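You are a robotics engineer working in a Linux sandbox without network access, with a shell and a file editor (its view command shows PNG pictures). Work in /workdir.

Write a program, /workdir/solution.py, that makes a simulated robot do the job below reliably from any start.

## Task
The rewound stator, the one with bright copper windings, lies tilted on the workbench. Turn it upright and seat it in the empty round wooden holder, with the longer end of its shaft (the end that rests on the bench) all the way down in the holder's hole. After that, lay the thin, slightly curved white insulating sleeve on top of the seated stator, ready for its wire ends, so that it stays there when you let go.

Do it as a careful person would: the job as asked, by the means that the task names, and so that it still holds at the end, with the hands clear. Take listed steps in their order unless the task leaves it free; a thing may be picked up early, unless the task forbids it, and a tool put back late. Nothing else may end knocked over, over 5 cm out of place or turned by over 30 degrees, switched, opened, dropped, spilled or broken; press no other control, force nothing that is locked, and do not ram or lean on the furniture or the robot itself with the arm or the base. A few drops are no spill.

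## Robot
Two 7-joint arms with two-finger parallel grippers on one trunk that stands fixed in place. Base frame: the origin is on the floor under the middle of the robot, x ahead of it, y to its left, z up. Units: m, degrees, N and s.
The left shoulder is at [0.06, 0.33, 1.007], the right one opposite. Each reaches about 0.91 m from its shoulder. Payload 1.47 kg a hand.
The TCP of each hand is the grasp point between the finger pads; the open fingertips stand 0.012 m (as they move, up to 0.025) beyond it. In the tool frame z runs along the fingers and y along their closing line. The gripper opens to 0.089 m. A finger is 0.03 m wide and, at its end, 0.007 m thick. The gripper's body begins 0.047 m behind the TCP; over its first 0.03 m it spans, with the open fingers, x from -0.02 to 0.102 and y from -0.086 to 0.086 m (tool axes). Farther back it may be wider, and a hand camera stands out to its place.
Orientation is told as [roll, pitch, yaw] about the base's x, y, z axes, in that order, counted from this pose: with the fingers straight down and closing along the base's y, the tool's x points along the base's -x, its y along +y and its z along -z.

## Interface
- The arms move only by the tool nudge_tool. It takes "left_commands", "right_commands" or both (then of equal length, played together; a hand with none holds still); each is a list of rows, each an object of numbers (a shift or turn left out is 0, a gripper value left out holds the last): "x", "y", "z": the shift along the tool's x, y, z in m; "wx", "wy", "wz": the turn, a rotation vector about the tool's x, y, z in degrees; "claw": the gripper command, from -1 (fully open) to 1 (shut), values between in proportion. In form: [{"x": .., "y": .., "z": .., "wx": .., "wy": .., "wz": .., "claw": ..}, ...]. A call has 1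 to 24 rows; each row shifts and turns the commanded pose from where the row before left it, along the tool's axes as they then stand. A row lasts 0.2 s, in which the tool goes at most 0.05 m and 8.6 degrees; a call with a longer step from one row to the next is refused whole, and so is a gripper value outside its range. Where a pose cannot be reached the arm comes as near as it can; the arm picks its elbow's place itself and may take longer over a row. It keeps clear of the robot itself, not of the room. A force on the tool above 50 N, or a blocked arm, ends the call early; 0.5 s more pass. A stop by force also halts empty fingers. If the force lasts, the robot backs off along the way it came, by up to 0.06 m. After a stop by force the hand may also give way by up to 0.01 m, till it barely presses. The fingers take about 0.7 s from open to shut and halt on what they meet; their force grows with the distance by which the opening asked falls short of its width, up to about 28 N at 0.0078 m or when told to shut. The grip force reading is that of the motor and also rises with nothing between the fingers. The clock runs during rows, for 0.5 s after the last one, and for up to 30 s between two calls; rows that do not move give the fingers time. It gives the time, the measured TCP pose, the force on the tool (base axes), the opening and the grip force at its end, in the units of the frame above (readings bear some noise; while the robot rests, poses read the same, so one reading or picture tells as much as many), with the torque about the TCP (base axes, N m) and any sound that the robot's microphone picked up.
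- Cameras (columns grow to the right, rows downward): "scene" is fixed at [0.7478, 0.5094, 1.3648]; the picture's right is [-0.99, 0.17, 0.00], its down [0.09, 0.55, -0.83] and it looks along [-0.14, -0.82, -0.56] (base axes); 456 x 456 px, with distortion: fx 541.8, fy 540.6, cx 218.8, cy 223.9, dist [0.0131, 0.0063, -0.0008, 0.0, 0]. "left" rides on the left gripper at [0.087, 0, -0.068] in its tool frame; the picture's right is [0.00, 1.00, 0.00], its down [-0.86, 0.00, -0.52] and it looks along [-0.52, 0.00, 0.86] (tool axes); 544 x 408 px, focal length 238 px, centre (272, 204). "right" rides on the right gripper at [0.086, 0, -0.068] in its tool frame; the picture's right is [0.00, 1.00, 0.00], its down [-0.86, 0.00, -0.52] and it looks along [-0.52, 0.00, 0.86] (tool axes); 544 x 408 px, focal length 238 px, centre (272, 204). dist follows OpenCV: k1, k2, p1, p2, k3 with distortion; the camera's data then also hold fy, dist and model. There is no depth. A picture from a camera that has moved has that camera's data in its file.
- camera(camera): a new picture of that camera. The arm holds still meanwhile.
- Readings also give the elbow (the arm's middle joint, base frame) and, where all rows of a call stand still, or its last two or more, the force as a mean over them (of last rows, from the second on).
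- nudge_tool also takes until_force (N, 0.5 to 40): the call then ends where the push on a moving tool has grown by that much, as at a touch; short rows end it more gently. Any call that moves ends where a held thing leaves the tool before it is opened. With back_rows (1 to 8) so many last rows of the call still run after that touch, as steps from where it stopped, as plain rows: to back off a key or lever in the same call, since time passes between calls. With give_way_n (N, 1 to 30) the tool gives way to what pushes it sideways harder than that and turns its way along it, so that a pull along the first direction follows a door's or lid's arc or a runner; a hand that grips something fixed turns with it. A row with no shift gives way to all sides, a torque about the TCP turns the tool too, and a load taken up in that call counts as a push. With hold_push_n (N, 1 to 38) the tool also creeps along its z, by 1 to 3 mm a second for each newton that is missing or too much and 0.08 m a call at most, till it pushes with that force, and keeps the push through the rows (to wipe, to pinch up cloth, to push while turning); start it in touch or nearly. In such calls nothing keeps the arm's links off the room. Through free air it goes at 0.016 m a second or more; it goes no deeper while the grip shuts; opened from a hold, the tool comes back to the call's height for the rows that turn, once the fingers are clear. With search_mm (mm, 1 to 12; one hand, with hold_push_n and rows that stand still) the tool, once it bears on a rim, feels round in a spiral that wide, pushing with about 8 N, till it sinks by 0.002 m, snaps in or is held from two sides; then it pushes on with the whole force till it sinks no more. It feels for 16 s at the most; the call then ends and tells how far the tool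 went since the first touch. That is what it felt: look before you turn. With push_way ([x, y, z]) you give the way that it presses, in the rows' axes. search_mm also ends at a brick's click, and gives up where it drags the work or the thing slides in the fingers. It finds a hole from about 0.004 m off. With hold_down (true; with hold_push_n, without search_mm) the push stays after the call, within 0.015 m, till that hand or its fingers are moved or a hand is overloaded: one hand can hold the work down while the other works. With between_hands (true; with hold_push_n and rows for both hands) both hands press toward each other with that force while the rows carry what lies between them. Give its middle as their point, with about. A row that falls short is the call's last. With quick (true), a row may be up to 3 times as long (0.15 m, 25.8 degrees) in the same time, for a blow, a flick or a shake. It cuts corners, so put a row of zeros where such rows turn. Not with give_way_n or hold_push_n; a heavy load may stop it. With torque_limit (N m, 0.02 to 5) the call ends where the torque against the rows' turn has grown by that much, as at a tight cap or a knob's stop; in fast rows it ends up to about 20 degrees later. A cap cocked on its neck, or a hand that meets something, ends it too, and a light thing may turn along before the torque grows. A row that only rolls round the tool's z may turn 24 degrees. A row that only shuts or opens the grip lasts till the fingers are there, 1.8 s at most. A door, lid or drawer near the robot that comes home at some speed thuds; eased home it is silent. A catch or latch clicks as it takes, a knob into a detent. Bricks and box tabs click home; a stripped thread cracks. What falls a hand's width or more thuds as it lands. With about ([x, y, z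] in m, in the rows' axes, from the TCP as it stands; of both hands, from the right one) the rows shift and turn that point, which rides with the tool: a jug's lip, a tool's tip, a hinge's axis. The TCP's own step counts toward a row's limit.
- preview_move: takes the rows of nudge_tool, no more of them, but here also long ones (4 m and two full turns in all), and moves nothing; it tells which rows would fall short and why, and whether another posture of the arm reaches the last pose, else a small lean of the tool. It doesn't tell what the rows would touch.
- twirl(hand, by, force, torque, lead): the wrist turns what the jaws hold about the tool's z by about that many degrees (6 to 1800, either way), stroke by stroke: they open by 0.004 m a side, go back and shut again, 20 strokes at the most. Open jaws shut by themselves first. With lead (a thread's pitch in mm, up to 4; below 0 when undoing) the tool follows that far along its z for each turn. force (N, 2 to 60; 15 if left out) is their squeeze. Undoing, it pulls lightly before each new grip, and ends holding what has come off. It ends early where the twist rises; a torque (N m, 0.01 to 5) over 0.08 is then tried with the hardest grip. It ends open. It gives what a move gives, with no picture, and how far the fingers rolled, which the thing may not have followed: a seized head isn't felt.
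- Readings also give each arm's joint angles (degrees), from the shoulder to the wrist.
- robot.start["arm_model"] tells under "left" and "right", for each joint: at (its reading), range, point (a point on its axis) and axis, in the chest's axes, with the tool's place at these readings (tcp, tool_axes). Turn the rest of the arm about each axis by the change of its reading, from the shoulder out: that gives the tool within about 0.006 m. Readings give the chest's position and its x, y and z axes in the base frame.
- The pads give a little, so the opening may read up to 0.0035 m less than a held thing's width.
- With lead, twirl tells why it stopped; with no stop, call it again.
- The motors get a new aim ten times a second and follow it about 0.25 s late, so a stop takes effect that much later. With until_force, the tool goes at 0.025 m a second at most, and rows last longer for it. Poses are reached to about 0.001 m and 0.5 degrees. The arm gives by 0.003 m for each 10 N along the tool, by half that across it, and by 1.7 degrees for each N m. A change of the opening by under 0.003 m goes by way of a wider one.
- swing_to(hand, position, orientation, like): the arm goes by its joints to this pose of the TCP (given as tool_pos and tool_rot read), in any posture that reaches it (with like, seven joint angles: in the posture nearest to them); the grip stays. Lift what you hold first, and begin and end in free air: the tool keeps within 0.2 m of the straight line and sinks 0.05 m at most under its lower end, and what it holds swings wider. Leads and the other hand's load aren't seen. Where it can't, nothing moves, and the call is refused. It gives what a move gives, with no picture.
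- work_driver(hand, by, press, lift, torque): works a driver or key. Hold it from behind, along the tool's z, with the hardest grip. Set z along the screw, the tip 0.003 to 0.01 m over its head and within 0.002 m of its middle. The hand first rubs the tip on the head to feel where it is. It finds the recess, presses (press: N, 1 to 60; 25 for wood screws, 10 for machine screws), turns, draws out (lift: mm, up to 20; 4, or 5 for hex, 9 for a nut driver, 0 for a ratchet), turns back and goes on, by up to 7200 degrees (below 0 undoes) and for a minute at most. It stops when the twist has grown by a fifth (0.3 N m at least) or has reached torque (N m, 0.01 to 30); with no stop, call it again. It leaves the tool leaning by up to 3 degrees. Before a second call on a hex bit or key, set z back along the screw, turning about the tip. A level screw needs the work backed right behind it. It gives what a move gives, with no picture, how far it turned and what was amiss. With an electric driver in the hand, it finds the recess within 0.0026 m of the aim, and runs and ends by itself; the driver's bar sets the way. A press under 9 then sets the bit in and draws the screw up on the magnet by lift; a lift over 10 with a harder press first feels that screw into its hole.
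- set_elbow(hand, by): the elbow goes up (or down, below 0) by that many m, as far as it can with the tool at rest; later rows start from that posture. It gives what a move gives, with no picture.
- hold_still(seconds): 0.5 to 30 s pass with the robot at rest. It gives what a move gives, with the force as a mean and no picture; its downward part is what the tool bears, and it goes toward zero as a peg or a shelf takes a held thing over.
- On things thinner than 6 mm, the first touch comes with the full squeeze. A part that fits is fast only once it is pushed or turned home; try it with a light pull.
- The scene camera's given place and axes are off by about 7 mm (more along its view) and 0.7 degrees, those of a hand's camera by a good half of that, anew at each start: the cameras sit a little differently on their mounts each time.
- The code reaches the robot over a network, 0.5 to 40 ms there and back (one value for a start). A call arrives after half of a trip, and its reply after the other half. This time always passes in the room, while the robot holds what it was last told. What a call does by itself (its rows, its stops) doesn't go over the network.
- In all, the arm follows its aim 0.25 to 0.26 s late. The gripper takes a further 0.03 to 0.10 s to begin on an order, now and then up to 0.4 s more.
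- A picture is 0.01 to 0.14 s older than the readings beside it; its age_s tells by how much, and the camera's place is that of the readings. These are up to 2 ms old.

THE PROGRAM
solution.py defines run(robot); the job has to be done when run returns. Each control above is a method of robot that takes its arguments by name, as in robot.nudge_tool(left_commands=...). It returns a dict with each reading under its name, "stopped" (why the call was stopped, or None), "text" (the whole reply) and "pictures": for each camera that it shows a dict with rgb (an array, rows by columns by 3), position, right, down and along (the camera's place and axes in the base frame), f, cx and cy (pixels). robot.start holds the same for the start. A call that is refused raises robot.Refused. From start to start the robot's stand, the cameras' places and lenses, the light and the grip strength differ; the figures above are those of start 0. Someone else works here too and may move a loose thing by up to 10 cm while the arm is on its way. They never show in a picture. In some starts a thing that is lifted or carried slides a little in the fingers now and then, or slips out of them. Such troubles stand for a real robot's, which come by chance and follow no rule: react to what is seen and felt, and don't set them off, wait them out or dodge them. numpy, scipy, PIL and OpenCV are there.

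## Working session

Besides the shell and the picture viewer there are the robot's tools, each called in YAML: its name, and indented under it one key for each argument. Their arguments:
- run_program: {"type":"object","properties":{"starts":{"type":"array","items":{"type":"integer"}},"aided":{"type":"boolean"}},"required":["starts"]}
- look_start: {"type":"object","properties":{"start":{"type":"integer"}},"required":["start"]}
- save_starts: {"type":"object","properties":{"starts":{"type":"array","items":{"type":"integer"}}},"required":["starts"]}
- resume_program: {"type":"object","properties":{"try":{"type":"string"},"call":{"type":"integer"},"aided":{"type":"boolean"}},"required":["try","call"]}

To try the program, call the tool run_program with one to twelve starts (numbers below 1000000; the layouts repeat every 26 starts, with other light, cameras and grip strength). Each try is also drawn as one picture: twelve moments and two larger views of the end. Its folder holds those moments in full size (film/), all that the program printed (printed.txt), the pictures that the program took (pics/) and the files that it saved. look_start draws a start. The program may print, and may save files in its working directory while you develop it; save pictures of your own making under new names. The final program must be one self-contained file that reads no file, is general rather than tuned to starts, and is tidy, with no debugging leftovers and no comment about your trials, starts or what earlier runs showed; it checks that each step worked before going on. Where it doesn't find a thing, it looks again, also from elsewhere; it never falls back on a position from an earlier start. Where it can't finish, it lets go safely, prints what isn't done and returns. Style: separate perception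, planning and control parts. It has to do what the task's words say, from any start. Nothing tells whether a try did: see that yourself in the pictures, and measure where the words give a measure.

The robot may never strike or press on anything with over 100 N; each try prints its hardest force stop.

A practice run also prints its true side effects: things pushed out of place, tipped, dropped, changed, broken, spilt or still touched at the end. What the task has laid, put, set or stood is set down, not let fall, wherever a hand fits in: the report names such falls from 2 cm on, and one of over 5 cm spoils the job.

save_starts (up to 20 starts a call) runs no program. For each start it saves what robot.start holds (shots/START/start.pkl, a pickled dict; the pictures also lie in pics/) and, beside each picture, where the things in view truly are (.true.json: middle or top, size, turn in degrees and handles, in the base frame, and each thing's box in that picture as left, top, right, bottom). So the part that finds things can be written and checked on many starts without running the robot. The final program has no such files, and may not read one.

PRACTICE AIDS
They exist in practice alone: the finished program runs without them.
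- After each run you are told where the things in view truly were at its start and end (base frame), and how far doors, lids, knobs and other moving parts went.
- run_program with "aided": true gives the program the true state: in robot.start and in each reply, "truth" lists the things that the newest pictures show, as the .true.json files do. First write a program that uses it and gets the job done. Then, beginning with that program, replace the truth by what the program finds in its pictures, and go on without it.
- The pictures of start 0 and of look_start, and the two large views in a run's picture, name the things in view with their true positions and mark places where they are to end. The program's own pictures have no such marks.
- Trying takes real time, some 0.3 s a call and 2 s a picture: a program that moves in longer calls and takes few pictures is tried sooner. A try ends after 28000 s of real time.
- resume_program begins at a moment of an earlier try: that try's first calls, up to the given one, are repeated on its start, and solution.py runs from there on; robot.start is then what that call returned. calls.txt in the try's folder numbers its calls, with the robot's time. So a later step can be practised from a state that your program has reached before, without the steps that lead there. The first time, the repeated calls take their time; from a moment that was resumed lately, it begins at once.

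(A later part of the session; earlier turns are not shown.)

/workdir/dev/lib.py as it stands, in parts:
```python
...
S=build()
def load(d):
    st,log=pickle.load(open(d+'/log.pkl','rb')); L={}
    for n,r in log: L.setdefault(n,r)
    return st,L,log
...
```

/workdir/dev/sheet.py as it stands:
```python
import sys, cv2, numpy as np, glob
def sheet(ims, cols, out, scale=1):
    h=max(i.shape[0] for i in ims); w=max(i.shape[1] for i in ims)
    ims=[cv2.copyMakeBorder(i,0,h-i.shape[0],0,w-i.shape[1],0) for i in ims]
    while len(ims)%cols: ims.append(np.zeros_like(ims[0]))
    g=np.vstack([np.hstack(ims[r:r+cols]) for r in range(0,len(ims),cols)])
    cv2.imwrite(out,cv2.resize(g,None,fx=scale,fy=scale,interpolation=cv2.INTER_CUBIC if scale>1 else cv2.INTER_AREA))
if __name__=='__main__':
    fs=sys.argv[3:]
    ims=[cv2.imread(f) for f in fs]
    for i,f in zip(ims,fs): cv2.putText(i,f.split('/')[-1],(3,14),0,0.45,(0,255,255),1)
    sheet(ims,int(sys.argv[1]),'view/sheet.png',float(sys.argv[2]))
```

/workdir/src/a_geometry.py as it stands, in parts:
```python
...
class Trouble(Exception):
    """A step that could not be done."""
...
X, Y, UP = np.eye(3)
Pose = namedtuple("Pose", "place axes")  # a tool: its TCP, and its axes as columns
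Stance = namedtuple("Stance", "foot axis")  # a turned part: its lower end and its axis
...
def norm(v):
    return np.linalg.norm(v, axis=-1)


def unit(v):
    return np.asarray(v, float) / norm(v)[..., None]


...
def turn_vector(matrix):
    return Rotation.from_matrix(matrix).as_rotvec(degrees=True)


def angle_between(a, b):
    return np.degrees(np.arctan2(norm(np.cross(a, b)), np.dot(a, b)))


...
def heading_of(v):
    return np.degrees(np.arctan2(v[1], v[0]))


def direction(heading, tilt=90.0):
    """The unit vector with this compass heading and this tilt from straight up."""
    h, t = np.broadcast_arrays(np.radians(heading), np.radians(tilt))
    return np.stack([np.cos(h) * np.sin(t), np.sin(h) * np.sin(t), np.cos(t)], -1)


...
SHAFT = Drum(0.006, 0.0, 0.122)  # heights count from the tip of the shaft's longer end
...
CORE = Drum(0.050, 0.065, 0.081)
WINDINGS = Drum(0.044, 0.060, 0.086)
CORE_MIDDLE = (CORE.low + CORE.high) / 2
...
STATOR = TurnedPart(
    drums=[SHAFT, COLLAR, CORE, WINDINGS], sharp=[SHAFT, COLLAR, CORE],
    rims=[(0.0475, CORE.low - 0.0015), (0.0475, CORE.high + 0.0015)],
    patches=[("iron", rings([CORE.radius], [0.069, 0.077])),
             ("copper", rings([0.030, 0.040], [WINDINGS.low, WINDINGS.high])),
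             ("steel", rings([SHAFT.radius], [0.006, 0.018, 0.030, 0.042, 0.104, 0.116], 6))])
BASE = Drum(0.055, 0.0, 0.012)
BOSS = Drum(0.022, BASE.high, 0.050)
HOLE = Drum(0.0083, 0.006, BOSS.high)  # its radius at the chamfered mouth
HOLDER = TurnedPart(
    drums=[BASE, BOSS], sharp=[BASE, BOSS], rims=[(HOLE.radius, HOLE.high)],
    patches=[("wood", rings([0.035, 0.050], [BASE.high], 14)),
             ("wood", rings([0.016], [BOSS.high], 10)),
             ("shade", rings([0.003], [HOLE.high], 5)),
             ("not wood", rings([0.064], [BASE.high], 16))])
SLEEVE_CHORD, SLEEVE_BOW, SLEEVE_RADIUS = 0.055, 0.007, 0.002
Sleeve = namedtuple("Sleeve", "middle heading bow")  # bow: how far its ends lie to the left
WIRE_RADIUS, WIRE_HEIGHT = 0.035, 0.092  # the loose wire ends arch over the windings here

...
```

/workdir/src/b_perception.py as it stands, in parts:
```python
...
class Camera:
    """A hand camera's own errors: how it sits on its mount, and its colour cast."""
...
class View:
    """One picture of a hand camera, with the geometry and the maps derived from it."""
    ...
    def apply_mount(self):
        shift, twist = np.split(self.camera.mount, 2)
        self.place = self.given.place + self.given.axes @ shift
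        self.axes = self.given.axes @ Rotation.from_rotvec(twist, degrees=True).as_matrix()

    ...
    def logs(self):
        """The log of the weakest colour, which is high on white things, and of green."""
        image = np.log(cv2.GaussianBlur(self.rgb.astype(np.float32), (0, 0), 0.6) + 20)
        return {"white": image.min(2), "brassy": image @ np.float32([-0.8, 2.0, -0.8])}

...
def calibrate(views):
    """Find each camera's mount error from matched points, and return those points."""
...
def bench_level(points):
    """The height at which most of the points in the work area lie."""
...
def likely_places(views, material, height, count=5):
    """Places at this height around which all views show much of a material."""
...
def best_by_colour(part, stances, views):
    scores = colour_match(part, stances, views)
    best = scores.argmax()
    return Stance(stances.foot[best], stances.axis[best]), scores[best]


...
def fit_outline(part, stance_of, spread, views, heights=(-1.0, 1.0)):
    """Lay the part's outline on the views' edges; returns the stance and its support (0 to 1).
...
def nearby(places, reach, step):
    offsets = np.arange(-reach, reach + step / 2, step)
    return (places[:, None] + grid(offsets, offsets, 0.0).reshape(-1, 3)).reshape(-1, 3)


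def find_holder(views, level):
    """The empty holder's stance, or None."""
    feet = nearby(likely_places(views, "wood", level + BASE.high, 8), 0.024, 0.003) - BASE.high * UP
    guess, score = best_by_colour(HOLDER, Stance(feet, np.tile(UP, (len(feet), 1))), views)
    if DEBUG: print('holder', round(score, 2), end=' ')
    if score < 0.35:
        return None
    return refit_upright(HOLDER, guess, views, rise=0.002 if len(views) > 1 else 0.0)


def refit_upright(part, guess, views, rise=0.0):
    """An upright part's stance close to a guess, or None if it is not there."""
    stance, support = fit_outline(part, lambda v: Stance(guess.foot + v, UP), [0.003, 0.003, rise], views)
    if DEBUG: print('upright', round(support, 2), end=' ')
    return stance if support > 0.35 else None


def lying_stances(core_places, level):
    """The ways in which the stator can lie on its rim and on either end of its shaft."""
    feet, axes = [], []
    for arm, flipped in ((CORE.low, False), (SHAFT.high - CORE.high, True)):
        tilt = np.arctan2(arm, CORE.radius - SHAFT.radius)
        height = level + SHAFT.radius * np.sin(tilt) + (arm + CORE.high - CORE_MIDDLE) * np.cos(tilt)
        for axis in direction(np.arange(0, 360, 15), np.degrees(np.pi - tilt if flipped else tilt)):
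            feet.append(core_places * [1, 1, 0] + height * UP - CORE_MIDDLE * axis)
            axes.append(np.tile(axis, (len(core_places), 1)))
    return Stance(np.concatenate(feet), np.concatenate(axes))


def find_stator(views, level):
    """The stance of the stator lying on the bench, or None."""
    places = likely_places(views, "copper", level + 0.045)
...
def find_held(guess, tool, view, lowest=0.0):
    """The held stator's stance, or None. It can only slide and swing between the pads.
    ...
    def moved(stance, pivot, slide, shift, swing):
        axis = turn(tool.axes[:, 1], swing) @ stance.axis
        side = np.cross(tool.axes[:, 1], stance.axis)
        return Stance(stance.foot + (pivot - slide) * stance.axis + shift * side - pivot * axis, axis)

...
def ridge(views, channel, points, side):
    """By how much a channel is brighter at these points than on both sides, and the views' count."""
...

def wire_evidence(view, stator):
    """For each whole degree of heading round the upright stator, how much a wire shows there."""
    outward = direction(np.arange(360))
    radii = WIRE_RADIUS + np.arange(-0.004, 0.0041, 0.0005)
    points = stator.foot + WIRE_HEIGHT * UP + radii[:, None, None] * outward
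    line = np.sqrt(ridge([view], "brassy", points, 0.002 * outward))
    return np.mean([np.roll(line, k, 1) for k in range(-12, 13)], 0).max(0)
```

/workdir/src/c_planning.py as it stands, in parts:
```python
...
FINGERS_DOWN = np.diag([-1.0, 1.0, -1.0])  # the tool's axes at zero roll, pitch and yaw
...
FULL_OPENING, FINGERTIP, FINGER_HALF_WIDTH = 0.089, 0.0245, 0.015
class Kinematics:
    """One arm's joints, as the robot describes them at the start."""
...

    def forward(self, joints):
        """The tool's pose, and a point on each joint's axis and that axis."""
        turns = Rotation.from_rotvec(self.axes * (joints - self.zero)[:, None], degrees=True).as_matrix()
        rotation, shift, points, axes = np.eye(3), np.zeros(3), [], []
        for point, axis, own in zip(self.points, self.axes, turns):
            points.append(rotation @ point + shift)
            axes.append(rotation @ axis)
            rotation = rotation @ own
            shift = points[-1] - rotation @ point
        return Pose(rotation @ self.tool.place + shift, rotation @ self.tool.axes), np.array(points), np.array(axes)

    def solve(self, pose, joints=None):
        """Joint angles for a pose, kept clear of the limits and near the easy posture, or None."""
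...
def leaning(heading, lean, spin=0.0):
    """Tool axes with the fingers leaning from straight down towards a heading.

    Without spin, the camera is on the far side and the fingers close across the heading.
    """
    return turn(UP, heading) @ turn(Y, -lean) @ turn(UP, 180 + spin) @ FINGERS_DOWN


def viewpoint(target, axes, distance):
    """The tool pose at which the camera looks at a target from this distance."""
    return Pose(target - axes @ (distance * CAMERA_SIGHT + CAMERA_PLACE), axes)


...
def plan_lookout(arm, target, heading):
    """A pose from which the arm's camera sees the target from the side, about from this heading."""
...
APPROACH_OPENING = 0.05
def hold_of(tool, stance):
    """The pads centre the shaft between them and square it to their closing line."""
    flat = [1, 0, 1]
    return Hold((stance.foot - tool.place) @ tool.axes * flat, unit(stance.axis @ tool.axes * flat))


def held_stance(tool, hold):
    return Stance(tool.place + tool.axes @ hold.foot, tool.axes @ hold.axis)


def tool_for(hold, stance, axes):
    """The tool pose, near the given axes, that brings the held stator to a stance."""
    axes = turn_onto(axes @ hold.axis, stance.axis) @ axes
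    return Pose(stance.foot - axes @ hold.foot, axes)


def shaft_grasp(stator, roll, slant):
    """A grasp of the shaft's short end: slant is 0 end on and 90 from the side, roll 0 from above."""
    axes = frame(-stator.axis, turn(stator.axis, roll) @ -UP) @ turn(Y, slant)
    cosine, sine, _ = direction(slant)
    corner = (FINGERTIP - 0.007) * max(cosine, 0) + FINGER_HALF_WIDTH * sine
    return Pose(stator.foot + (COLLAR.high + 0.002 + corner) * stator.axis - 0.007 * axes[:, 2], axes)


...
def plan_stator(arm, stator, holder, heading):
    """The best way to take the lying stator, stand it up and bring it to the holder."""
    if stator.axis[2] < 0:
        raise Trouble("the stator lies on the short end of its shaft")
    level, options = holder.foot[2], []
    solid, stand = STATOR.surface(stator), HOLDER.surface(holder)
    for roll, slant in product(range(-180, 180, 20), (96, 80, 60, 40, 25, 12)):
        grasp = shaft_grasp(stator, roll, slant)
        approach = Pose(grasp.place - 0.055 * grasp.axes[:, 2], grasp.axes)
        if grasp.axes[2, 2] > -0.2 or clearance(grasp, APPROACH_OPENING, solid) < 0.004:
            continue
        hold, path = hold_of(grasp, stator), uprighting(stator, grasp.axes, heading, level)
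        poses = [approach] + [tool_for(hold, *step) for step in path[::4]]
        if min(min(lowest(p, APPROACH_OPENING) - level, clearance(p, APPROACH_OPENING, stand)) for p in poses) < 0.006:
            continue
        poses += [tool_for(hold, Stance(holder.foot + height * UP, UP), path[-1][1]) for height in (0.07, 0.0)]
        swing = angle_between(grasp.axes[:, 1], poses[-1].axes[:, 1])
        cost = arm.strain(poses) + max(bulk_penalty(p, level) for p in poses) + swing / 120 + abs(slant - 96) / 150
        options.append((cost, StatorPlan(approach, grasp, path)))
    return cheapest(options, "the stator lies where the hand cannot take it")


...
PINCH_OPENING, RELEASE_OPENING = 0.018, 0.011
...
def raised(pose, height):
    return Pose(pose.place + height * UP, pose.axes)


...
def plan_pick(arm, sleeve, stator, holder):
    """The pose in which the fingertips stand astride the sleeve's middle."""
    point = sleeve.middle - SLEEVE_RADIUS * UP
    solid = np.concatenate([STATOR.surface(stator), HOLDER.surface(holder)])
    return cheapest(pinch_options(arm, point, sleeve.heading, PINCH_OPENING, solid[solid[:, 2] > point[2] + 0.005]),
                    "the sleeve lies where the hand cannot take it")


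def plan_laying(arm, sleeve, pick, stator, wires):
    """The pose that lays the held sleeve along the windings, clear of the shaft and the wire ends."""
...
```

View /workdir/view/sheet.png

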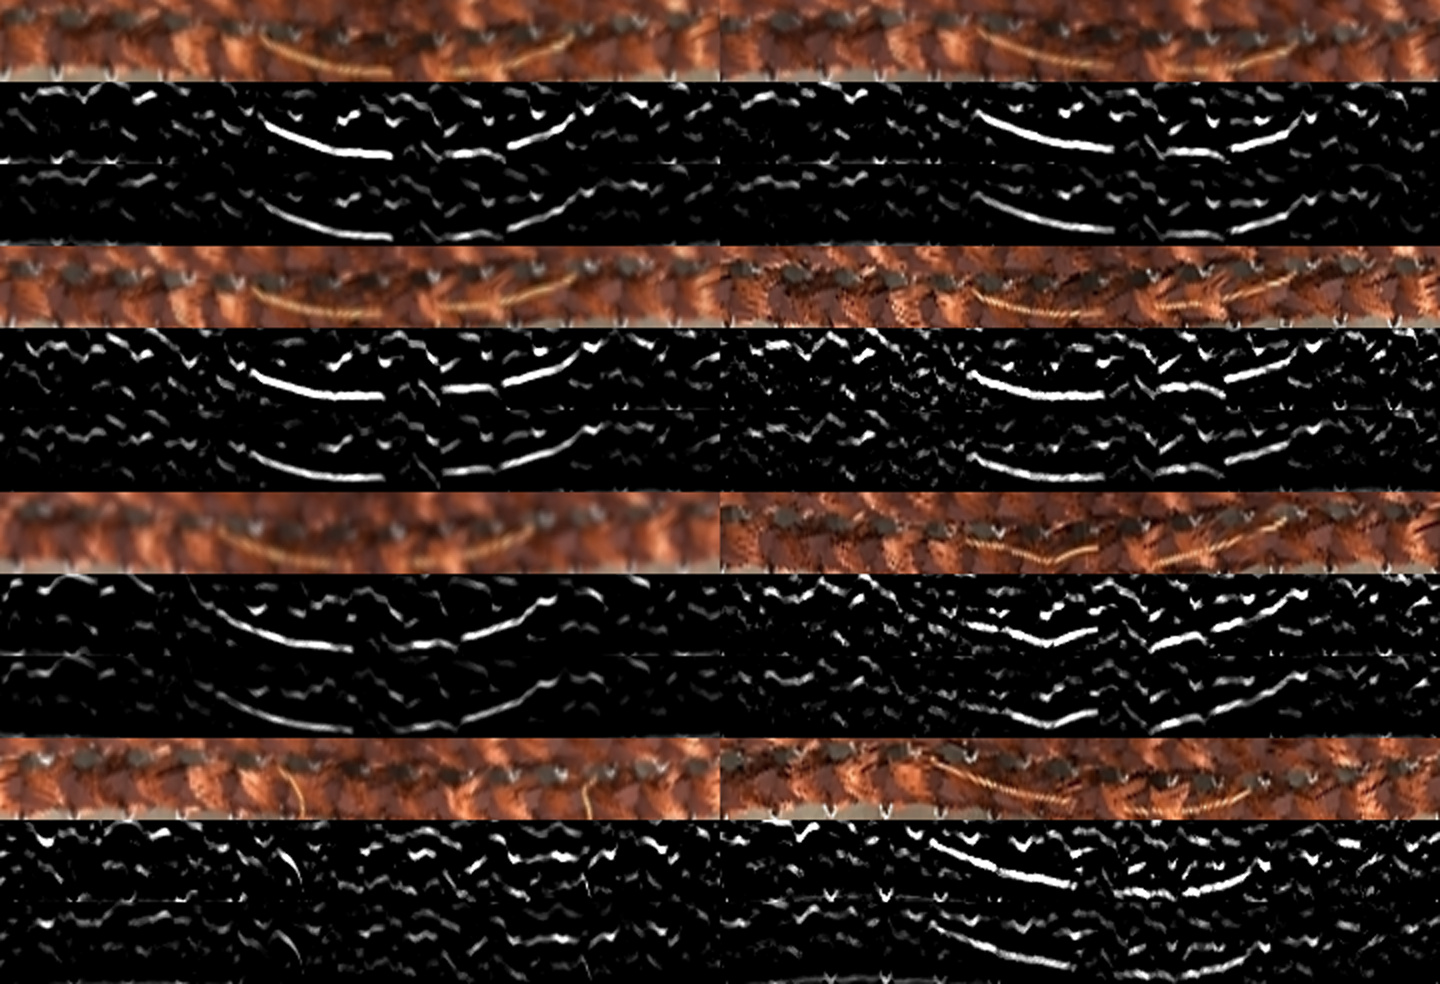

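```bash
cd /workdir; python3 - <<'E'
p='src/c_planning.py'; s=open(p).read()
s=s.replace("(96, 80, 60, 40, 25, 12)","(84, 72, 60, 45, 30, 12)").replace("abs(slant - 96) / 150","(84 - slant) / 40").replace("COLLAR.high + 0.002 + corner","COLLAR.high + 0.001 + corner")
open(p,'w').write(s)
p='src/b_perception.py'; s=open(p).read()
a=s.index('def wire_evidence')
s=s[:a]+'''def wire_evidence(view, stator):
    """For each whole degree of heading round the upright stator, how much a wire shows there."""
    outward, steps = direction(np.arange(360)), np.arange(-14, 15)
    radii = WIRE_RADIUS + np.arange(-0.006, 0.0061, 0.0004)
    points = stator.foot + WIRE_HEIGHT * UP + radii[:, None, None] * outward
    line = np.minimum(ridge([view], "green", points, 0.002 * outward), 0.25)
    runs = np.array([[np.roll(line, (round(slope * k), k), (0, 1)) for k in steps] for slope in (-0.3, -0.15, 0, 0.15, 0.3)])
    return np.maximum(runs.mean(1) - runs.std(1), 0).max((0, 1)) ** 2 + 1e-6
'''
s=s.replace('"brassy": image @ np.float32([-0.8, 2.0, -0.8])','"green": image[..., 1].copy()')
s=s.replace('''    if DEBUG: print('holder', round(score, 2), end=' ')
    if score < 0.35:
        return None
    return refit_upright(HOLDER, guess, views, rise=0.002 if len(views) > 1 else 0.0)


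def refit_upright(part, guess, views, rise=0.0):
    """An upright part's stance close to a guess, or None if it is not there."""
    stance, support = fit_outline(part, lambda v: Stance(guess.foot + v, UP), [0.003, 0.003, rise], views)
    if DEBUG: print('upright', round(support, 2), end=' ')
    return stance if support > 0.35 else None
''','''    if DEBUG: print('holder', round(score, 2), end=' ')
    return refit_holder(guess, views) if score > 0.3 else None


def refit_holder(guess, views):
    """The holder's stance close to a guess, or None; one view cannot tell its height."""
    spread = [0.003, 0.003, 0.002 * (len(views) > 1)]
    stance, support = fit_outline(HOLDER, lambda v: Stance(guess.foot + v, UP), spread, views)
    if DEBUG: print('holderfit', round(support, 2), end=' ')
    return stance if support > 0.5 else None


def seat_of(holder):
    """The stator's stance when it is all the way down in the holder."""
    return Stance(holder.foot + HOLE.low * UP, UP)


def find_seated(views, level):
    """The stance of the stator if it stands upright at about the height of its seat, or None."""
    places = likely_places(views, "copper", level + HOLE.low + WINDINGS.high, 3)
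    feet = nearby(places, 0.042, 0.003) - WINDINGS.high * UP
    guess, score = best_by_colour(STATOR, Stance(feet, np.tile(UP, (len(feet), 1))), views)
    stance, support = fit_outline(STATOR, lambda v: Stance(guess.foot + v[:3], unit(UP + [v[3], v[4], 0])),
                                  [0.002, 0.002, 0.003, 0.0, 0.0], views, (CORE.low - 0.002, SHAFT.high))
    if DEBUG: print('seated', round(score, 2), round(support, 2), end=' ')
    return stance if score > 0.3 and support > 0.35 else None
''').replace("lambda v: Stance(guess.foot + v[:3], unit(UP + [v[3], v[4], 0])),\n                                  [0.002, 0.002, 0.003, 0.0, 0.0], views","lambda v: Stance(guess.foot + v, UP), [0.002, 0.002, 0.003],\n                                  views")
open(p,'w').write(s)
p='src/a_geometry.py'; s=open(p).read()
s=s.replace("WIRE_RADIUS, WIRE_HEIGHT = 0.035, 0.092","WIRE_RADIUS, WIRE_HEIGHT = 0.038, 0.092")
open(p,'w').write(s)
E
cat > src/d_control.py <<'E'


# ======================================================================================
# Control: moving the arms and the fingers
# ======================================================================================

ROWS_PER_CALL = 24


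class Arm:
    """One arm, with its gripper and its camera."""

    def __init__(self, robot, hand):
        self.robot, self.hand, self.reply = robot, hand, robot.start
        self.model = Kinematics(robot.start, hand)
        self.camera = Camera(robot.start["pictures"][hand])

    def reading(self, name):
        return np.array(self.reply[f"{self.hand}_{name}"], float)

    @property
    def pose(self):
        axes = Rotation.from_euler("xyz", self.reading("tool_rot"), degrees=True).as_matrix() @ FINGERS_DOWN
        return Pose(self.reading("tool_pos"), axes)

    @property
    def opening(self):
        return float(self.reading("grip_width"))

    def is_at(self, pose, tolerance=0.003):
        here = self.pose
        return norm(pose.place - here.place) < tolerance and norm(turn_vector(pose.axes @ here.axes.T)) < 2

    def look(self):
        return View(self.robot.camera(camera=self.hand)["pictures"][self.hand], self.camera)

    def play(self, rows, **options):
        """Play the rows; returns why the arm stopped early, or None."""
        for first in range(0, len(rows), ROWS_PER_CALL):
            commands = {f"{self.hand}_commands": rows[first:first + ROWS_PER_CALL]}
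            self.reply = self.robot.nudge_tool(**commands, **options)
            if self.reply["stopped"]:
                return self.reply["stopped"]
        return None

    def rest(self, rows=2):
        """Let the arm settle and renew its readings."""
        self.play([{}] * rows)

    def grip(self, opening):
        self.play([{"claw": float(np.clip(1 - 2 * opening / FULL_OPENING, -1, 1))}])

    def rows_through(self, poses, step):
        rows, last = [], self.pose
        for pose in poses:
            shift, twist = pose.place - last.place, turn_vector(last.axes.T @ pose.axes)
            count = int(max(norm(shift) / step, norm(twist) / 7.0)) + 1
            for i in range(count):
                axes = last.axes @ Rotation.from_rotvec(twist * i / count, degrees=True).as_matrix()
                values = np.r_[shift @ axes, twist] / count
                rows.append(dict(zip(("x", "y", "z", "wx", "wy", "wz"), values.tolist())))
            last = pose
        return rows

    def move(self, *poses, step=0.03, until_force=None):
        """Go straight through the poses; returns why the arm stopped early, or None."""
        options = {"until_force": until_force} if until_force else {}
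        return self.play(self.rows_through(poses, step) + [{}], **options)

    def reach(self, pose, tolerance=0.001, **options):
        """Go straight to a pose through free air, and correct what is left."""
        for _ in range(3):
            if self.move(pose, **options):
                raise Trouble(f"the {self.hand} hand was stopped on its way")
            if self.is_at(pose, tolerance):
                return
        if not self.is_at(pose):
            raise Trouble(f"the {self.hand} hand fell short of its aim")

    def rise_to(self, height):
        """Draw the hand up, and a little towards the shoulder, if it is below this height."""
        here = self.pose
        if here.place[2] < height - 0.005:
            self.move(self.model.drawn_up(here, height))

    def travel(self, pose, height):
        """Go to a pose, crossing over at this height at least, and take an easy posture."""
        self.rise_to(height)
        over = self.model.drawn_up(pose, height)
        joints = self.model.solve(over)
        if joints is None:
            raise Trouble(f"a pose is out of the {self.hand} arm's reach")
        angles = Rotation.from_matrix(over.axes @ FINGERS_DOWN).as_euler("xyz", degrees=True)
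        try:
            self.reply = self.robot.swing_to(hand=self.hand, position=over.place.tolist(),
                                             orientation=angles.tolist(), like=joints.tolist())
        except self.robot.Refused:
            self.move(over)
        self.reach(pose, 0.003)
E
cat > src/e_job.py <<'E'


# ======================================================================================
# The job
# ======================================================================================

ATTEMPTS = 5
USUAL_BENCH = 0.75  # only to aim the first pictures; the true height is measured

# Rounds of wide views, each further round from elsewhere:
# (hand, x and y aimed at, the tool's heading, lean and spin, distance).
SURVEYS = [[("left", 0.72, 0.12, -15, 35, 0, 0.45), ("left", 0.72, 0.02, -25, 45, -50, 0.42),
            ("right", 0.72, -0.25, 5, 31, 0, 0.47), ("right", 0.72, -0.15, 15, 35, 50, 0.42),
            ("right", 0.72, -0.18, 10, 58, 0, 0.42)],
           [("left", 0.72, 0.25, 0, 40, 0, 0.45), ("right", 0.72, -0.42, -15, 40, 0, 0.45),
            ("right", 0.85, -0.15, 20, 45, 0, 0.45), ("right", 0.70, -0.05, 30, 40, -40, 0.42)]]
PARKING = {"left": Pose(np.array([0.52, 0.36, 1.10]), leaning(0, 35)),
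           "right": Pose(np.array([0.52, -0.36, 1.10]), leaning(0, 35))}

# Where to try next, across and along the closing line, when the tip lands on the hole's rim.
PECKS = 0.001 * np.array([(0, 0), (0, 1.2), (0, -1.2), (0, 0), (1.3, 0), (-1.3, 0), (0, 2.4), (0, -2.4),
                          (1.5, 1.5), (-1.5, -1.5), (1.5, -1.5), (-1.5, 1.5), (0, 3.6), (0, -3.6)])


class Scene:
    """Takes pictures from where they are needed and keeps the cameras calibrated."""

    def __init__(self, arms):
        self.arms, self.level = arms, USUAL_BENCH
        self.album = self.wide = self.survey(SURVEYS[0])
        self.level = bench_level(calibrate(self.album))

    @property
    def free_height(self):
        """A height at which the TCP passes over everything on the bench."""
        return self.level + 0.19

    def view_from(self, arm, pose):
        arm.travel(pose, self.free_height)
        if arm.opening < FULL_OPENING - 0.003:
            arm.grip(FULL_OPENING)
        return arm.look()

    def views_from(self, shots):
        """The views of those (arm, pose) shots that can be taken."""
        views = []
        for arm, pose in shots:
            try:
                views.append(self.view_from(arm, pose))
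            except Trouble:
                continue
        if not views:
            raise Trouble("no place to look from can be reached")
        return views

    def park(self, hand):
        if not self.arms[hand].is_at(PARKING[hand], 0.02):
            self.arms[hand].travel(PARKING[hand], self.free_height)

    def survey(self, shots):
        views = []
        for hand, other in (("left", "right"), ("right", "left")):
            self.park(other)
            views += self.views_from((self.arms[hand], viewpoint(np.array([x, y, self.level]), leaning(*way), distance))
                                     for who, x, y, *way, distance in shots if who == hand)
        return views

    def close_views(self, target):
        """A slanting view of a place and one from above it."""
        self.park("left")
        arm = self.arms["right"]
        heading = arm.model.outward(target)
        views = self.views_from([(arm, viewpoint(target, leaning(heading, 60), 0.27)),
                                 (arm, viewpoint(target, leaning(heading, 33), 0.22))])
        if len(self.album) < 10:
            self.album = self.album + views
            calibrate(self.album)
        return views

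    def locate(self, name, find, place_of, hint=None):
        """Find a thing in close views: by a hint, by the last wide views, or by new ones."""
        def rough_finds():
            yield hint
            yield find(self.wide)
            for shots in SURVEYS:
                self.wide = self.survey(shots)
                yield find(self.wide)

        for rough in rough_finds():
            for _ in range(2):
                found = rough and find(self.close_views(place_of(rough)))
                if found and norm(place_of(found) - place_of(rough)) < 0.04:
                    return found
                rough = found
        raise Trouble(f"the {name} is nowhere to be seen")


class Watch:
    """The left hand's camera, standing beside the holder while the stator is put in."""

    def __init__(self, scene, holder, heading):
        self.arm, self.holder = scene.arms["left"], holder
        view = scene.view_from(self.arm, plan_lookout(self.arm.model, holder.foot + BOSS.high * UP, heading))
        seen = refit_holder(holder, [view])
        if not seen or norm(seen.foot - holder.foot) > 0.005:
            raise Trouble("the holder is not where it was")
        self.offset = holder.foot - seen.foot  # what is left between the two cameras' calibrations

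    def look(self):
        """A new view; the holder's place is renewed if it has moved."""
        view = self.arm.look()
        view.place = view.place + self.offset
        holder = refit_holder(self.holder, [view]) or find_holder([view], self.holder.foot[2])
        if holder and norm(holder.foot - self.holder.foot) > 0.0007:
            self.holder = holder
        if DEBUG: note('watch', self.holder.foot, holder and holder.foot - self.holder.foot)
        return view, holder is not None


class StatorStep:
    """One attempt to take the lying stator, stand it up and seat it."""

    def __init__(self, scene, holder, stator):
        self.scene, self.arm, self.stator = scene, scene.arms["right"], stator
        self.heading = self.arm.model.outward(holder.foot) + 8
        self.plan = plan_stator(self.arm.model, stator, holder, self.heading)
        self.watch = Watch(scene, holder, self.heading + 90)
        self.hold = None

    def run(self):
        self.take()
        try:
            self.carry(*self.plan.path[1:])
            self.bring_over_hole()
            self.insert()
        except Trouble:
            self.put_back()
            raise
        finally:
            self.let_go()

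    @property
    def stance(self):
        return held_stance(self.arm.pose, self.hold)

    @property
    def holding(self):
        return self.arm.opening > SHAFT.radius

    def height_over(self, level):
        return self.stance.foot[2] - self.watch.holder.foot[2] - level

    def take(self):
        """Close in on the shaft, look once more in case it was moved, and grip it."""
        for _ in range(3):
            view = self.scene.view_from(self.arm, self.plan.approach)
            seen = find_stator([view], self.scene.level)
            if not seen:
                raise Trouble("the stator is not where it was")
            if norm(seen.foot - self.stator.foot) < 0.006 and angle_between(seen.axis, self.stator.axis) < 5:
                break
            raise Trouble("the stator was moved")
        self.arm.grip(APPROACH_OPENING)
        for extra in (0.0, 0.002, 0.004):
            grasp = Pose(self.plan.grasp.place + extra * self.stator.axis, self.plan.grasp.axes)
            self.arm.reach(grasp, step=0.005, until_force=8)
            self.arm.grip(0.0)
            if abs(self.arm.opening - 2 * SHAFT.radius) < 0.0016:
                self.hold = hold_of(self.arm.pose, self.stator)
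                return
            self.arm.grip(APPROACH_OPENING)
        raise Trouble("the fingers did not close on the shaft")

    def carry(self, *path, **options):
        """Move the held stator through (stance, tool axes) steps; returns whether it met something."""
        stopped = self.arm.move(*(tool_for(self.hold, *step) for step in path), **{"step": 0.012, **options})
        if not self.holding:
            raise Trouble("the stator slipped out of the fingers")
        if stopped and "until_force" not in options:
            raise Trouble("the stator met something on its way")
        return bool(stopped)

    def upright_at(self, foot):
        return Stance(foot, UP), self.plan.path[-1][1]

    def over_hole(self, height, offset=(0, 0)):
        closing = direction(self.heading + 90)
        aside = offset[0] * np.cross(closing, UP) + offset[1] * closing
        return self.upright_at(self.watch.holder.foot + (BOSS.high + height) * UP + aside)

    def check_hold(self, lowest_seen=0.0):
        """See how the stator sits in the fingers now; returns whether the holder is in view too."""
        self.arm.rest(1)
        if not self.holding:
            raise Trouble("the stator slipped out of the fingers")
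        view, holder_seen = self.watch.look()
        stance = find_held(self.stance, self.arm.pose, view, lowest_seen)
        if stance:
            self.hold = hold_of(self.arm.pose, stance)
        if DEBUG: note('hold', self.hold.foot, self.hold.axis, 'tip', self.stance.foot - self.watch.holder.foot, 'axis', self.stance.axis)
        return stance is not None and holder_seen

    def bring_over_hole(self):
        self.check_hold()
        over = self.over_hole(0.018)
        self.carry(self.upright_at(np.r_[self.stance.foot[:2], over[0].foot[2]]), over)

    def aim(self, offset):
        """Bring the tip to just above the hole, upright, correcting by what the watch sees."""
        for _ in range(7):
            if not self.check_hold():
                raise Trouble("the stator and the holder cannot be made out from the side")
            hover = self.over_hole(0.006, offset)
            miss = hover[0].foot - self.stance.foot
            if norm(miss[:2]) < 0.0006 and abs(miss[2]) < 0.004 and angle_between(self.stance.axis, UP) < 1.5:
                return
            if norm(miss[:2]) > 0.008 or miss[2] > 0.004:
                high = self.over_hole(0.014, offset)
                self.carry(self.upright_at(np.r_[self.stance.foot[:2], high[0].foot[2]]), high)
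            self.carry(hover, step=0.008)

    def lower(self, depth, step, force):
        """Lower the stator straight down until it meets something; returns whether it did."""
        stopped = self.arm.move(raised(self.arm.pose, -depth), step=step, until_force=force)
        if not self.holding:
            raise Trouble("the stator slipped out of the fingers")
        return bool(stopped)

    def insert(self):
        """Feel the tip into the hole and lower it till it stands on the bottom."""
        for offset in PECKS:
            self.aim(offset)
            if not self.lower(self.height_over(BOSS.high) + 0.008, 0.0015, 4):
                break
            if DEBUG: note('peck failed', offset, self.height_over(BOSS.high))
            self.arm.move(raised(self.arm.pose, 0.006), step=0.004)
        else:
            raise Trouble("the shaft does not find the hole")
        for force in (6, 12, 18):
            touched = self.lower(self.height_over(HOLE.low) + 0.008, 0.003, force)
            if touched and self.height_over(HOLE.low) > 0.004:
                self.check_hold(BOSS.high)
            if DEBUG: note('bottom', touched, self.height_over(HOLE.low))
            if touched and self.height_over(HOLE.low) < 0.005:
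                return
        raise Trouble("the shaft sticks in the hole")

    def put_back(self):
        """Lay a stator that is still held back on the bench, the way it came."""
        if not self.holding:
            return
        stand = self.plan.path[-1][0].foot
        if norm((self.stance.foot - stand)[:2]) > 0.02:
            height = self.over_hole(0.018)[0].foot[2]
            self.carry(*(self.upright_at(np.r_[foot[:2], height]) for foot in (self.stance.foot, stand)))
        done = np.argmin([angle_between(stance.axis, self.stance.axis) for stance, _ in self.plan.path])
        self.carry(*self.plan.path[done::-1], until_force=15)

    def let_go(self):
        self.arm.grip(APPROACH_OPENING)
        self.arm.move(raised(self.arm.pose, 0.045), step=0.015)


class Job:
    """The two steps of the job, each tried again until its result is seen."""

    def __init__(self, robot):
        self.arms = {hand: Arm(robot, hand) for hand in ("left", "right")}
        self.scene = self.holder = self.stator = self.sleeve = None
        self.seated = self.top_view = None

    def find_holder(self, views):
        return find_holder(views, self.scene.level)

    def find_stator(self, views):
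        return find_stator(views, self.scene.level)

    def find_sleeve(self, views):
        """The sleeve on the bench or, failing that, on something low."""
        heights = self.scene.level + SLEEVE_RADIUS + np.array([0.0, BASE.high, 0.025])
        return next(filter(None, (find_sleeve(views, height) for height in heights)), None)

    def check_seated(self):
        """Look at the holder's place: does the stator stand all the way down in it?"""
        seat = seat_of(self.holder)
        views = self.scene.close_views(seat.foot + WINDINGS.high * UP)
        found = find_seated(views, self.scene.level)
        if DEBUG: note('seated', found and found.foot - seat.foot)
        self.seated = found if found and abs(found.foot[2] - seat.foot[2]) < 0.005 else None
        self.top_view = views[-1]
        return self.seated is not None

    def seat_stator(self):
        self.scene = self.scene or Scene(self.arms)
        if self.holder and self.check_seated():
            return
        self.holder = self.scene.locate("empty holder", self.find_holder, lambda h: h.foot + BOSS.high * UP, self.holder)
        self.scene.level = self.holder.foot[2]
        self.stator = self.scene.locate("stator", self.find_stator, lambda s: s.foot + CORE_MIDDLE * s.axis, self.stator)
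        if DEBUG: note('holder', self.holder.foot, 'stator', self.stator.foot + 0.061 * self.stator.axis, heading_of(self.stator.axis), angle_between(self.stator.axis, UP))
        step = StatorStep(self.scene, self.holder, self.stator)
        try:
            step.run()
        finally:
            self.holder = step.watch.holder
        if not self.check_seated():
            raise Trouble("the stator is not seen all the way down in the holder")

    def check_sleeve(self):
        """Whether the last look from above shows the sleeve lying on the stator."""
        top = self.seated.foot + (WINDINGS.high + SLEEVE_RADIUS) * UP
        sleeve = find_sleeve([self.top_view], top[2], top, CORE.radius)
        if DEBUG: note('sleeve on top', sleeve and sleeve.middle - top)
        return sleeve is not None and norm(sleeve.middle - top) < WINDINGS.radius

    def pick_sleeve(self):
        """Pinch the sleeve's middle; returns the pose in which it was taken."""
        arm = self.arms["right"]
        for _ in range(3):
            pick = plan_pick(arm.model, self.sleeve, self.seated, self.holder)
            seen = find_sleeve([self.scene.view_from(arm, raised(pick, 0.05))], self.sleeve.middle[2], self.sleeve.middle)
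            if not seen:
                raise Trouble("the sleeve is not where it was")
            if DEBUG: note('sleeve', self.sleeve.middle, 'seen', seen.middle - self.sleeve.middle)
            if norm((seen.middle - self.sleeve.middle) * direction(seen.heading + 90)) < 0.003 and norm(seen.middle - self.sleeve.middle) < 0.008:
                break
            self.sleeve = seen
        arm.grip(PINCH_OPENING)
        arm.reach(raised(pick, 0.008), step=0.015)
        arm.move(raised(pick, -0.006), step=0.0015, until_force=3)
        arm.grip(0.0)
        if DEBUG: note('pinch', arm.pose.place - pick.place, arm.opening)
        self.check_pinch()
        return pick

    def check_pinch(self):
        if not 0.5 * SLEEVE_RADIUS < self.arms["right"].opening < 3 * SLEEVE_RADIUS:
            raise Trouble("the sleeve is not between the fingers")

    def lay_sleeve(self):
        arm = self.arms["right"]
        if self.sleeve and self.check_seated() and self.check_sleeve():
            return
        if not self.seated:
            raise Trouble("the stator is no longer seated")
        wires = wire_evidence(self.top_view, self.seated)
        self.sleeve = self.scene.locate("sleeve", self.find_sleeve, lambda s: s.middle, self.sleeve)
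        try:
            pick = self.pick_sleeve()
            place = plan_laying(arm.model, self.sleeve, pick, self.seated, wires)
            if DEBUG: note('lay at', place.place - self.seated.foot, heading_of(place.place - self.seated.foot), 'lean', angle_between(place.axes[:, 2], -UP), (wires[::20] * 1000).round())
            arm.move(raised(arm.pose, 0.01), step=0.005)
            arm.travel(raised(place, 0.045), place.place[2] + 0.045)
            self.check_pinch()
            arm.reach(raised(place, 0.008), step=0.012)
            arm.move(raised(place, -0.006), step=0.0012, until_force=2.5)
            if DEBUG: note('laid', arm.pose.place - place.place, arm.opening)
        finally:
            arm.grip(RELEASE_OPENING)
            arm.move(raised(arm.pose, 0.045), step=0.008)
        if not (self.check_seated() and self.check_sleeve()):
            raise Trouble("the sleeve is not seen on top of the stator")

    def clear_hands(self):
        for hand, arm in self.arms.items():
            try:
                arm.travel(PARKING[hand], self.scene.free_height if self.scene else 1.0)
            except Trouble as trouble:
                print(f"The {hand} hand is not parked: {trouble}.")


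def succeeds(step):
    """Run a step until it works, a few times at the most."""
    for _ in range(ATTEMPTS):
        try:
            step()
            return True
        except Trouble as trouble:
            print(f"Trouble: {trouble}.")
    return False


def run(robot):
    job = Job(robot)
    if not succeeds(job.seat_stator):
        print("Not done: the stator is not seated, and the sleeve is not laid on it.")
    elif not succeeds(job.lay_sleeve):
        print("Not done: the sleeve is not lying on the seated stator.")
    else:
        print("Done: the stator is seated and the sleeve lies on top of it.")
    job.clear_hands()
E
python3 - <<'E'
p='/workdir/src/c_planning.py'; s=open(p).read()
s=s.replace('''    def forward(self, joints):''','''    def drawn_up(self, pose, height):
        """The pose taken up to this height at least, and inwards so that it stays in reach."""
        rise = max(0.0, height - pose.place[2])
        return Pose(pose.place + rise * (UP - 0.3 * direction(self.outward(pose.place))), pose.axes)

    def forward(self, joints):''')
open(p,'w').write(s)
E
cat > dev/debug_tail.py <<'E'


DEBUG = True
import builtins as _b, pickle as _p
_out = None
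def print(*a, **k):
    _b.print(*a, **k, file=_out); _out.flush()
    if a and isinstance(a[0], str) and a[0].startswith(('Trouble', 'Done', 'Not done', 'The ')): _b.print(*a)
def note(*a):
    print(*[(np.round(x * 1000, 1).tolist() if isinstance(x, np.ndarray) and np.abs(x).max() < 2 else round(float(x), 4) if isinstance(x, float) else x) for x in a])
class _Spy:
    def __init__(s, r): s.r = r; s.start = r.start; s.Refused = r.Refused; s.log = []; s.n = 0
    def __getattr__(s, name):
        def f(**k):
            s.n += 1
            try: r = getattr(s.r, name)(**k)
            except s.r.Refused as e:
                print('#', s.n, name, 'REFUSED', str(e)[:200]); raise
            s.log.append((name, k, r)); h = k.get('hand') or k.get('camera') or ('left' if 'left_commands' in k else 'right')
            if name == 'camera': print('#', s.n, 'camera', h, end=' ')
            else:
                extra = [l[:110] for l in r['text'].split('\n') if 'reach' in l or 'heard' in l or 'clear' in l]
                print('#', s.n, r['time_s'], name[:5], h[0], len(k.get(h + '_commands', [])), [round(1000 * x) for x in r[h + '_tool_pos']], [round(x) for x in r[h + '_joint angles']], 'w', r[h + '_grip_width'], 'Fz', r[h + '_contact_force'][2], (r['stopped'] or '')[:70], *extra)
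            return r
        return f
_run = run
def run(robot):
    global _out
    _out = open('out.txt', 'w'); spy = _Spy(robot)
    try: _run(spy)
    finally: _p.dump((robot.start, spy.log), open('log.pkl', 'wb'))
E
cat > dev/make.sh <<'E'
#!/bin/bash
cd /workdir
if [ "$1" = final ]; then cat src/[a-e]_*.py | grep -v 'if DEBUG' > solution.py; else cat src/[a-e]_*.py dev/debug_tail.py $2 > solution.py; fi
python3 -m py_compile solution.py && wc -l solution.py
E
chmod +x dev/make.sh; dev/make.sh
```

```text
1352 solution.py
```

run_program:
  starts: [3]

```text
start 3: the program ran to its end; ended at 248 s after 175 calls; force stops 0; side effects: none; picture: runs/014_start3/film.png
truly, at the start (base frame, m): rewound stator middle [0.768, -0.284, 0.799], turned 98.0 degrees; right stator holder hole top [0.775, -0.16, 0.766], turned -90.0 degrees; curved glass sleeve middle [0.739, -0.051, 0.762]
truly, at the end (base frame, m): rewound stator middle [0.768, -0.284, 0.799], turned 98.0 degrees; right stator holder hole top [0.775, -0.16, 0.766], turned -90.0 degrees; curved glass sleeve middle [0.739, -0.051, 0.762]; taped mixer shell middle [0.78, 0.251, 0.805], turned -90.0 degrees; green screwdriver middle [0.789, -0.428, 0.768], turned 43.0 degrees; combination pliers middle [0.788, -0.475, 0.768], turned -98.0 degrees
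truly, parts that move: paper press lever turns from 0 (shut) to 31 (open) degrees: -0 at the start, -0 to -0 on the way, -0 at the end; red wire stripper handle turns from 10 (shut) to -14 (open) degrees: 0 at the start, 0 to 0 on the way, 0 at the end; grey motor shaft turns from 0 (shut) to 360 (open) degrees: 0.1 at the start, 0.1 to 0.1 on the way, 0.1 at the end; cream motor shaft turns from 0 (shut) to 360 (open) degrees: -0 at the start, -0 to -0 on the way, -0 at the end; fan stand spindle turns from 0 (shut) to 360 (open) degrees: -0 at the start, -0 to -0 on the way, -0 at the end; green long-nose pliers handle turns from 2 (shut) to -22 (open) degrees: -0 at the start, -0 to -0 on the way, -0 at the end; combination pliers handle turns from -1 (shut) to 28 (open) degrees: -0 at the start, -0 to -0 on the way, -0 at the end; speed switch stem turns from 0 (shut) to 135 (open) degrees: 0 at the start, 0 to 0 on the way, 0 at the end
Trouble: the stator was moved.
Trouble: the stator was moved.
Trouble: the stator was moved.
Trouble: the stator was moved.
Trouble: the stator was moved.
Not done: the stator is not seated, and the sleeve is not laid on it.
```

```bash
cd /workdir; wc -l src/*; head -48 runs/014_start3/out.txt | cut -c1-190
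cat >> dev/lib.py <<'E'
def spied(d):
    st,log=pickle.load(open(d+'/log.pkl','rb')); C={h:S.Camera(st['pictures'][h]) for h in ('left','right')}
    V={i+1:S.View(r['pictures'][k['camera']],C[k['camera']]) for i,(n,k,r) in enumerate(log) if n=='camera'}
    return st,log,V,C
def calibrated(d):
    st,log,V,C=spied(d); S.calibrate(list(V.values())[:9])
    for v in V.values(): v.apply_mount()
    return st,log,V,C
def show(V,keys,cols=3,scale=.8):
    ims=[]
    for k in keys:
        im=V[k].rgb[...,::-1].copy(); cv2.putText(im,str(k),(3,18),0,0.7,(0,255,255),2); ims.append(im)
    sheet(ims,cols,'view/sheet.png',scale)
E
python3 - <<'E'
import sys; sys.path.insert(0,'dev')
from lib import *
st,log,V,C=spied('runs/014_start3'); show(V,list(V)[:12],4,.7)
E
```

```text
  163 src/a_geometry.py
  416 src/b_perception.py
  252 src/c_planning.py
   99 src/d_control.py
  391 src/e_job.py
 1321 total
# 1 3.6 swing r 0 [520, -360, 1100] [7, -29, -10, 136, -4, 38, -1] w 0.0889 Fz -0.4 
# 2 4.5 nudge r 2 [520, -360, 1100] [7, -29, -10, 136, -4, 38, -1] w 0.0889 Fz -0.3 
# 3 8.2 swing l 0 [661, 136, 1094] [23, 5, -4, 104, -3, 36, 5] w 0.089 Fz -0.2 
# 4 9.1 nudge l 2 [660, 136, 1094] [22, 5, -4, 104, -2, 36, 4] w 0.089 Fz 0.1 
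# 5 camera left # 6 11.3 swing l 0 [545, -8, 1016] [30, 0, 2, 128, -38, 9, -8] w 0.089 Fz -0.1 
# 7 13.0 nudge l 2 [544, -10, 1015] [30, 0, 2, 127, -38, 9, -6] w 0.089 Fz -0.1 
# 8 camera left # 9 15.2 swing l 0 [521, 360, 1100] [6, -28, -9, 136, -4, 37, -1] w 0.089 Fz 0.6 
# 10 16.9 nudge l 2 [520, 360, 1100] [6, -29, -9, 136, -4, 37, -1] w 0.089 Fz 0.3 
# 11 18.5 swing r 0 [683, -253, 1118] [12, 6, -5, 97, -1, 46, 3] w 0.0889 Fz 0.2 
# 12 19.4 nudge r 2 [682, -253, 1117] [12, 6, -5, 97, -1, 46, 3] w 0.0889 Fz -0.3 
# 13 camera right # 14 21.6 swing r 0 [600, -79, 1037] [20, 1, 6, 118, -14, 27, -28] w 0.0889 Fz -0.2 
# 15 23.2 nudge r 2 [598, -78, 1036] [21, 1, 6, 119, -15, 26, -27] w 0.0889 Fz -0.1 
# 16 camera right # 17 24.9 swing r 0 [545, -212, 1016] [12, -14, 10, 155, 24, -20, -14] w 0.0889 Fz 0.0 
# 18 25.9 nudge r 2 [545, -210, 1016] [10, -14, 11, 155, 25, -21, -15] w 0.0889 Fz -0.9 
# 19 camera right holder 0.71 holderfit 0.72 # 20 30.0 swing r 0 [660, -188, 951] [15, 17, -2, 135, -1, -31, 2] w 0.0889 Fz -0.6 
# 21 30.9 nudge r 2 [664, -187, 938] [16, 19, -3, 134, -1, -33, 1] w 0.0889 Fz 1.0 
# 22 camera right # 23 31.9 nudge r 2 [659, -187, 948] [16, 17, -3, 135, 0, -32, 1] w 0.0889 Fz -0.1 
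# 24 33.7 swing r 0 [727, -172, 951] [12, 24, 1, 102, 0, 21, 0] w 0.0889 Fz 0.7 
# 25 34.6 nudge r 2 [734, -170, 925] [15, 27, -2, 102, 1, 18, -1] w 0.0889 Fz 0.8 
# 26 camera right holder 0.73 holderfit 0.72 stator 0.49 fit 0.44 # 27 43.4 nudge r 2 [727, -171, 952] [15, 23, -2, 103, 1, 21, 0] w 0.0889 Fz 0.4 
# 28 45.4 swing r 0 [660, -291, 948] [6, 15, -3, 138, 0, -33, 1] w 0.0889 Fz -0.5 
# 29 46.3 nudge r 2 [665, -291, 933] [8, 18, -6, 137, -4, -35, 4] w 0.0889 Fz 0.3 
# 30 camera right # 31 47.3 nudge r 2 [661, -292, 950] [8, 15, -6, 138, -4, -33, 4] w 0.0889 Fz -0.6 
# 32 49.0 swing r 0 [728, -286, 949] [7, 21, -4, 107, 4, 19, -3] w 0.0889 Fz 0.4 
# 33 50.0 nudge r 2 [737, -286, 920] [7, 25, -4, 106, 4, 17, -3] w 0.0889 Fz -0.2 
# 34 camera right stator 0.51 fit 0.46 holder [775.5, -160.3, 759.0] stator [768.3, -283.7, 797.2] 7.7689 53.8863
# 35 60.9 swing l 0 [662, -34, 949] [-2, 33, 41, 111, 26, -12, 27] w 0.089 Fz 0.2 
# 36 61.9 nudge l 2 [667, -37, 930] [-2, 36, 41, 110, 25, -14, 26] w 0.089 Fz 0.2 
# 37 camera left holderfit 0.68 # 38 63.2 nudge r 3 [728, -286, 949] [8, 21, -4, 107, 3, 20, -2] w 0.0889 Fz 0.2 
# 39 64.6 swing r 0 [778, -281, 949] [5, 38, -3, 72, 3, 52, -6] w 0.0889 Fz -0.5 
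# 40 66.0 nudge r 4 [795, -279, 890] [5, 45, -2, 70, 4, 47, -6] w 0.0889 Fz 0.0 
# 41 camera right stator 0.44 fit 0.49 Trouble: the stator was moved.
# 42 69.3 nudge l 2 [663, -33, 948] [-2, 33, 42, 111, 26, -13, 27] w 0.089 Fz -0.6 
# 43 72.0 swing l 0 [520, 359, 1100] [6, -29, -9, 136, -4, 37, -1] w 0.089 Fz -0.3 
# 44 73.7 nudge l 2 [520, 361, 1100] [6, -29, -9, 136, -4, 37, -1] w 0.089 Fz 0.2 
# 45 75.0 nudge r 4 [777, -281, 949] [5, 38, -2, 72, 4, 52, -6] w 0.0889 Fz 0.0 
# 46 77.4 swing r 0 [664, -187, 978] [13, 13, 0, 134, 0, -27, 0] w 0.0889 Fz -0.1 
# 47 78.4 nudge r 2 [664, -187, 979] [13, 13, 0, 134, -1, -27, 0] w 0.0889 Fz 0.0 
# 48 camera right # 49 80.1 swing r 0 [735, -170, 967] [15, 24, -2, 99, 1, 24, -1] w 0.0889 Fz -0.1 
# 50 81.1 nudge r 2 [734, -170, 966] [15, 24, -2, 100, 1, 24, -1] w 0.0889 Fz -0.4 
# 51 camera right seated 0.3 0.3 seated None
# 52 87.8 swing r 0 [661, -188, 949] [13, 17, 0, 135, 0, -32, 0] w 0.0889 Fz 0.3 
# 53 88.7 nudge r 2 [664, -187, 937] [13, 20, 0, 134, -1, -34, 0] w 0.0889 Fz 0.5 
# 54 camera right # 55 89.7 nudge r 2 [661, -187, 949] [13, 17, 0, 135, -1, -32, 0] w 0.0889 Fz 0.1 
# 56 91.5 swing r 0 [728, -172, 949] [15, 24, -1, 102, 1, 21, -1] w 0.0889 Fz 0.5 
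# 57 92.4 nudge r 2 [734, -169, 924] [15, 27, -1, 102, 1, 18, -1] w 0.0889 Fz 0.7 
# 58 camera right holder 0.73 holderfit 0.72 # 59 94.0 nudge r 2 [726, -172, 951] [14, 23, -1, 103, 1, 20, -1] w 0.0889 Fz -0.4 
# 60 95.8 swing r 0 [658, -290, 950] [6, 14, -2, 139, -2, -33, 2] w 0.0889 Fz -0.4 
```

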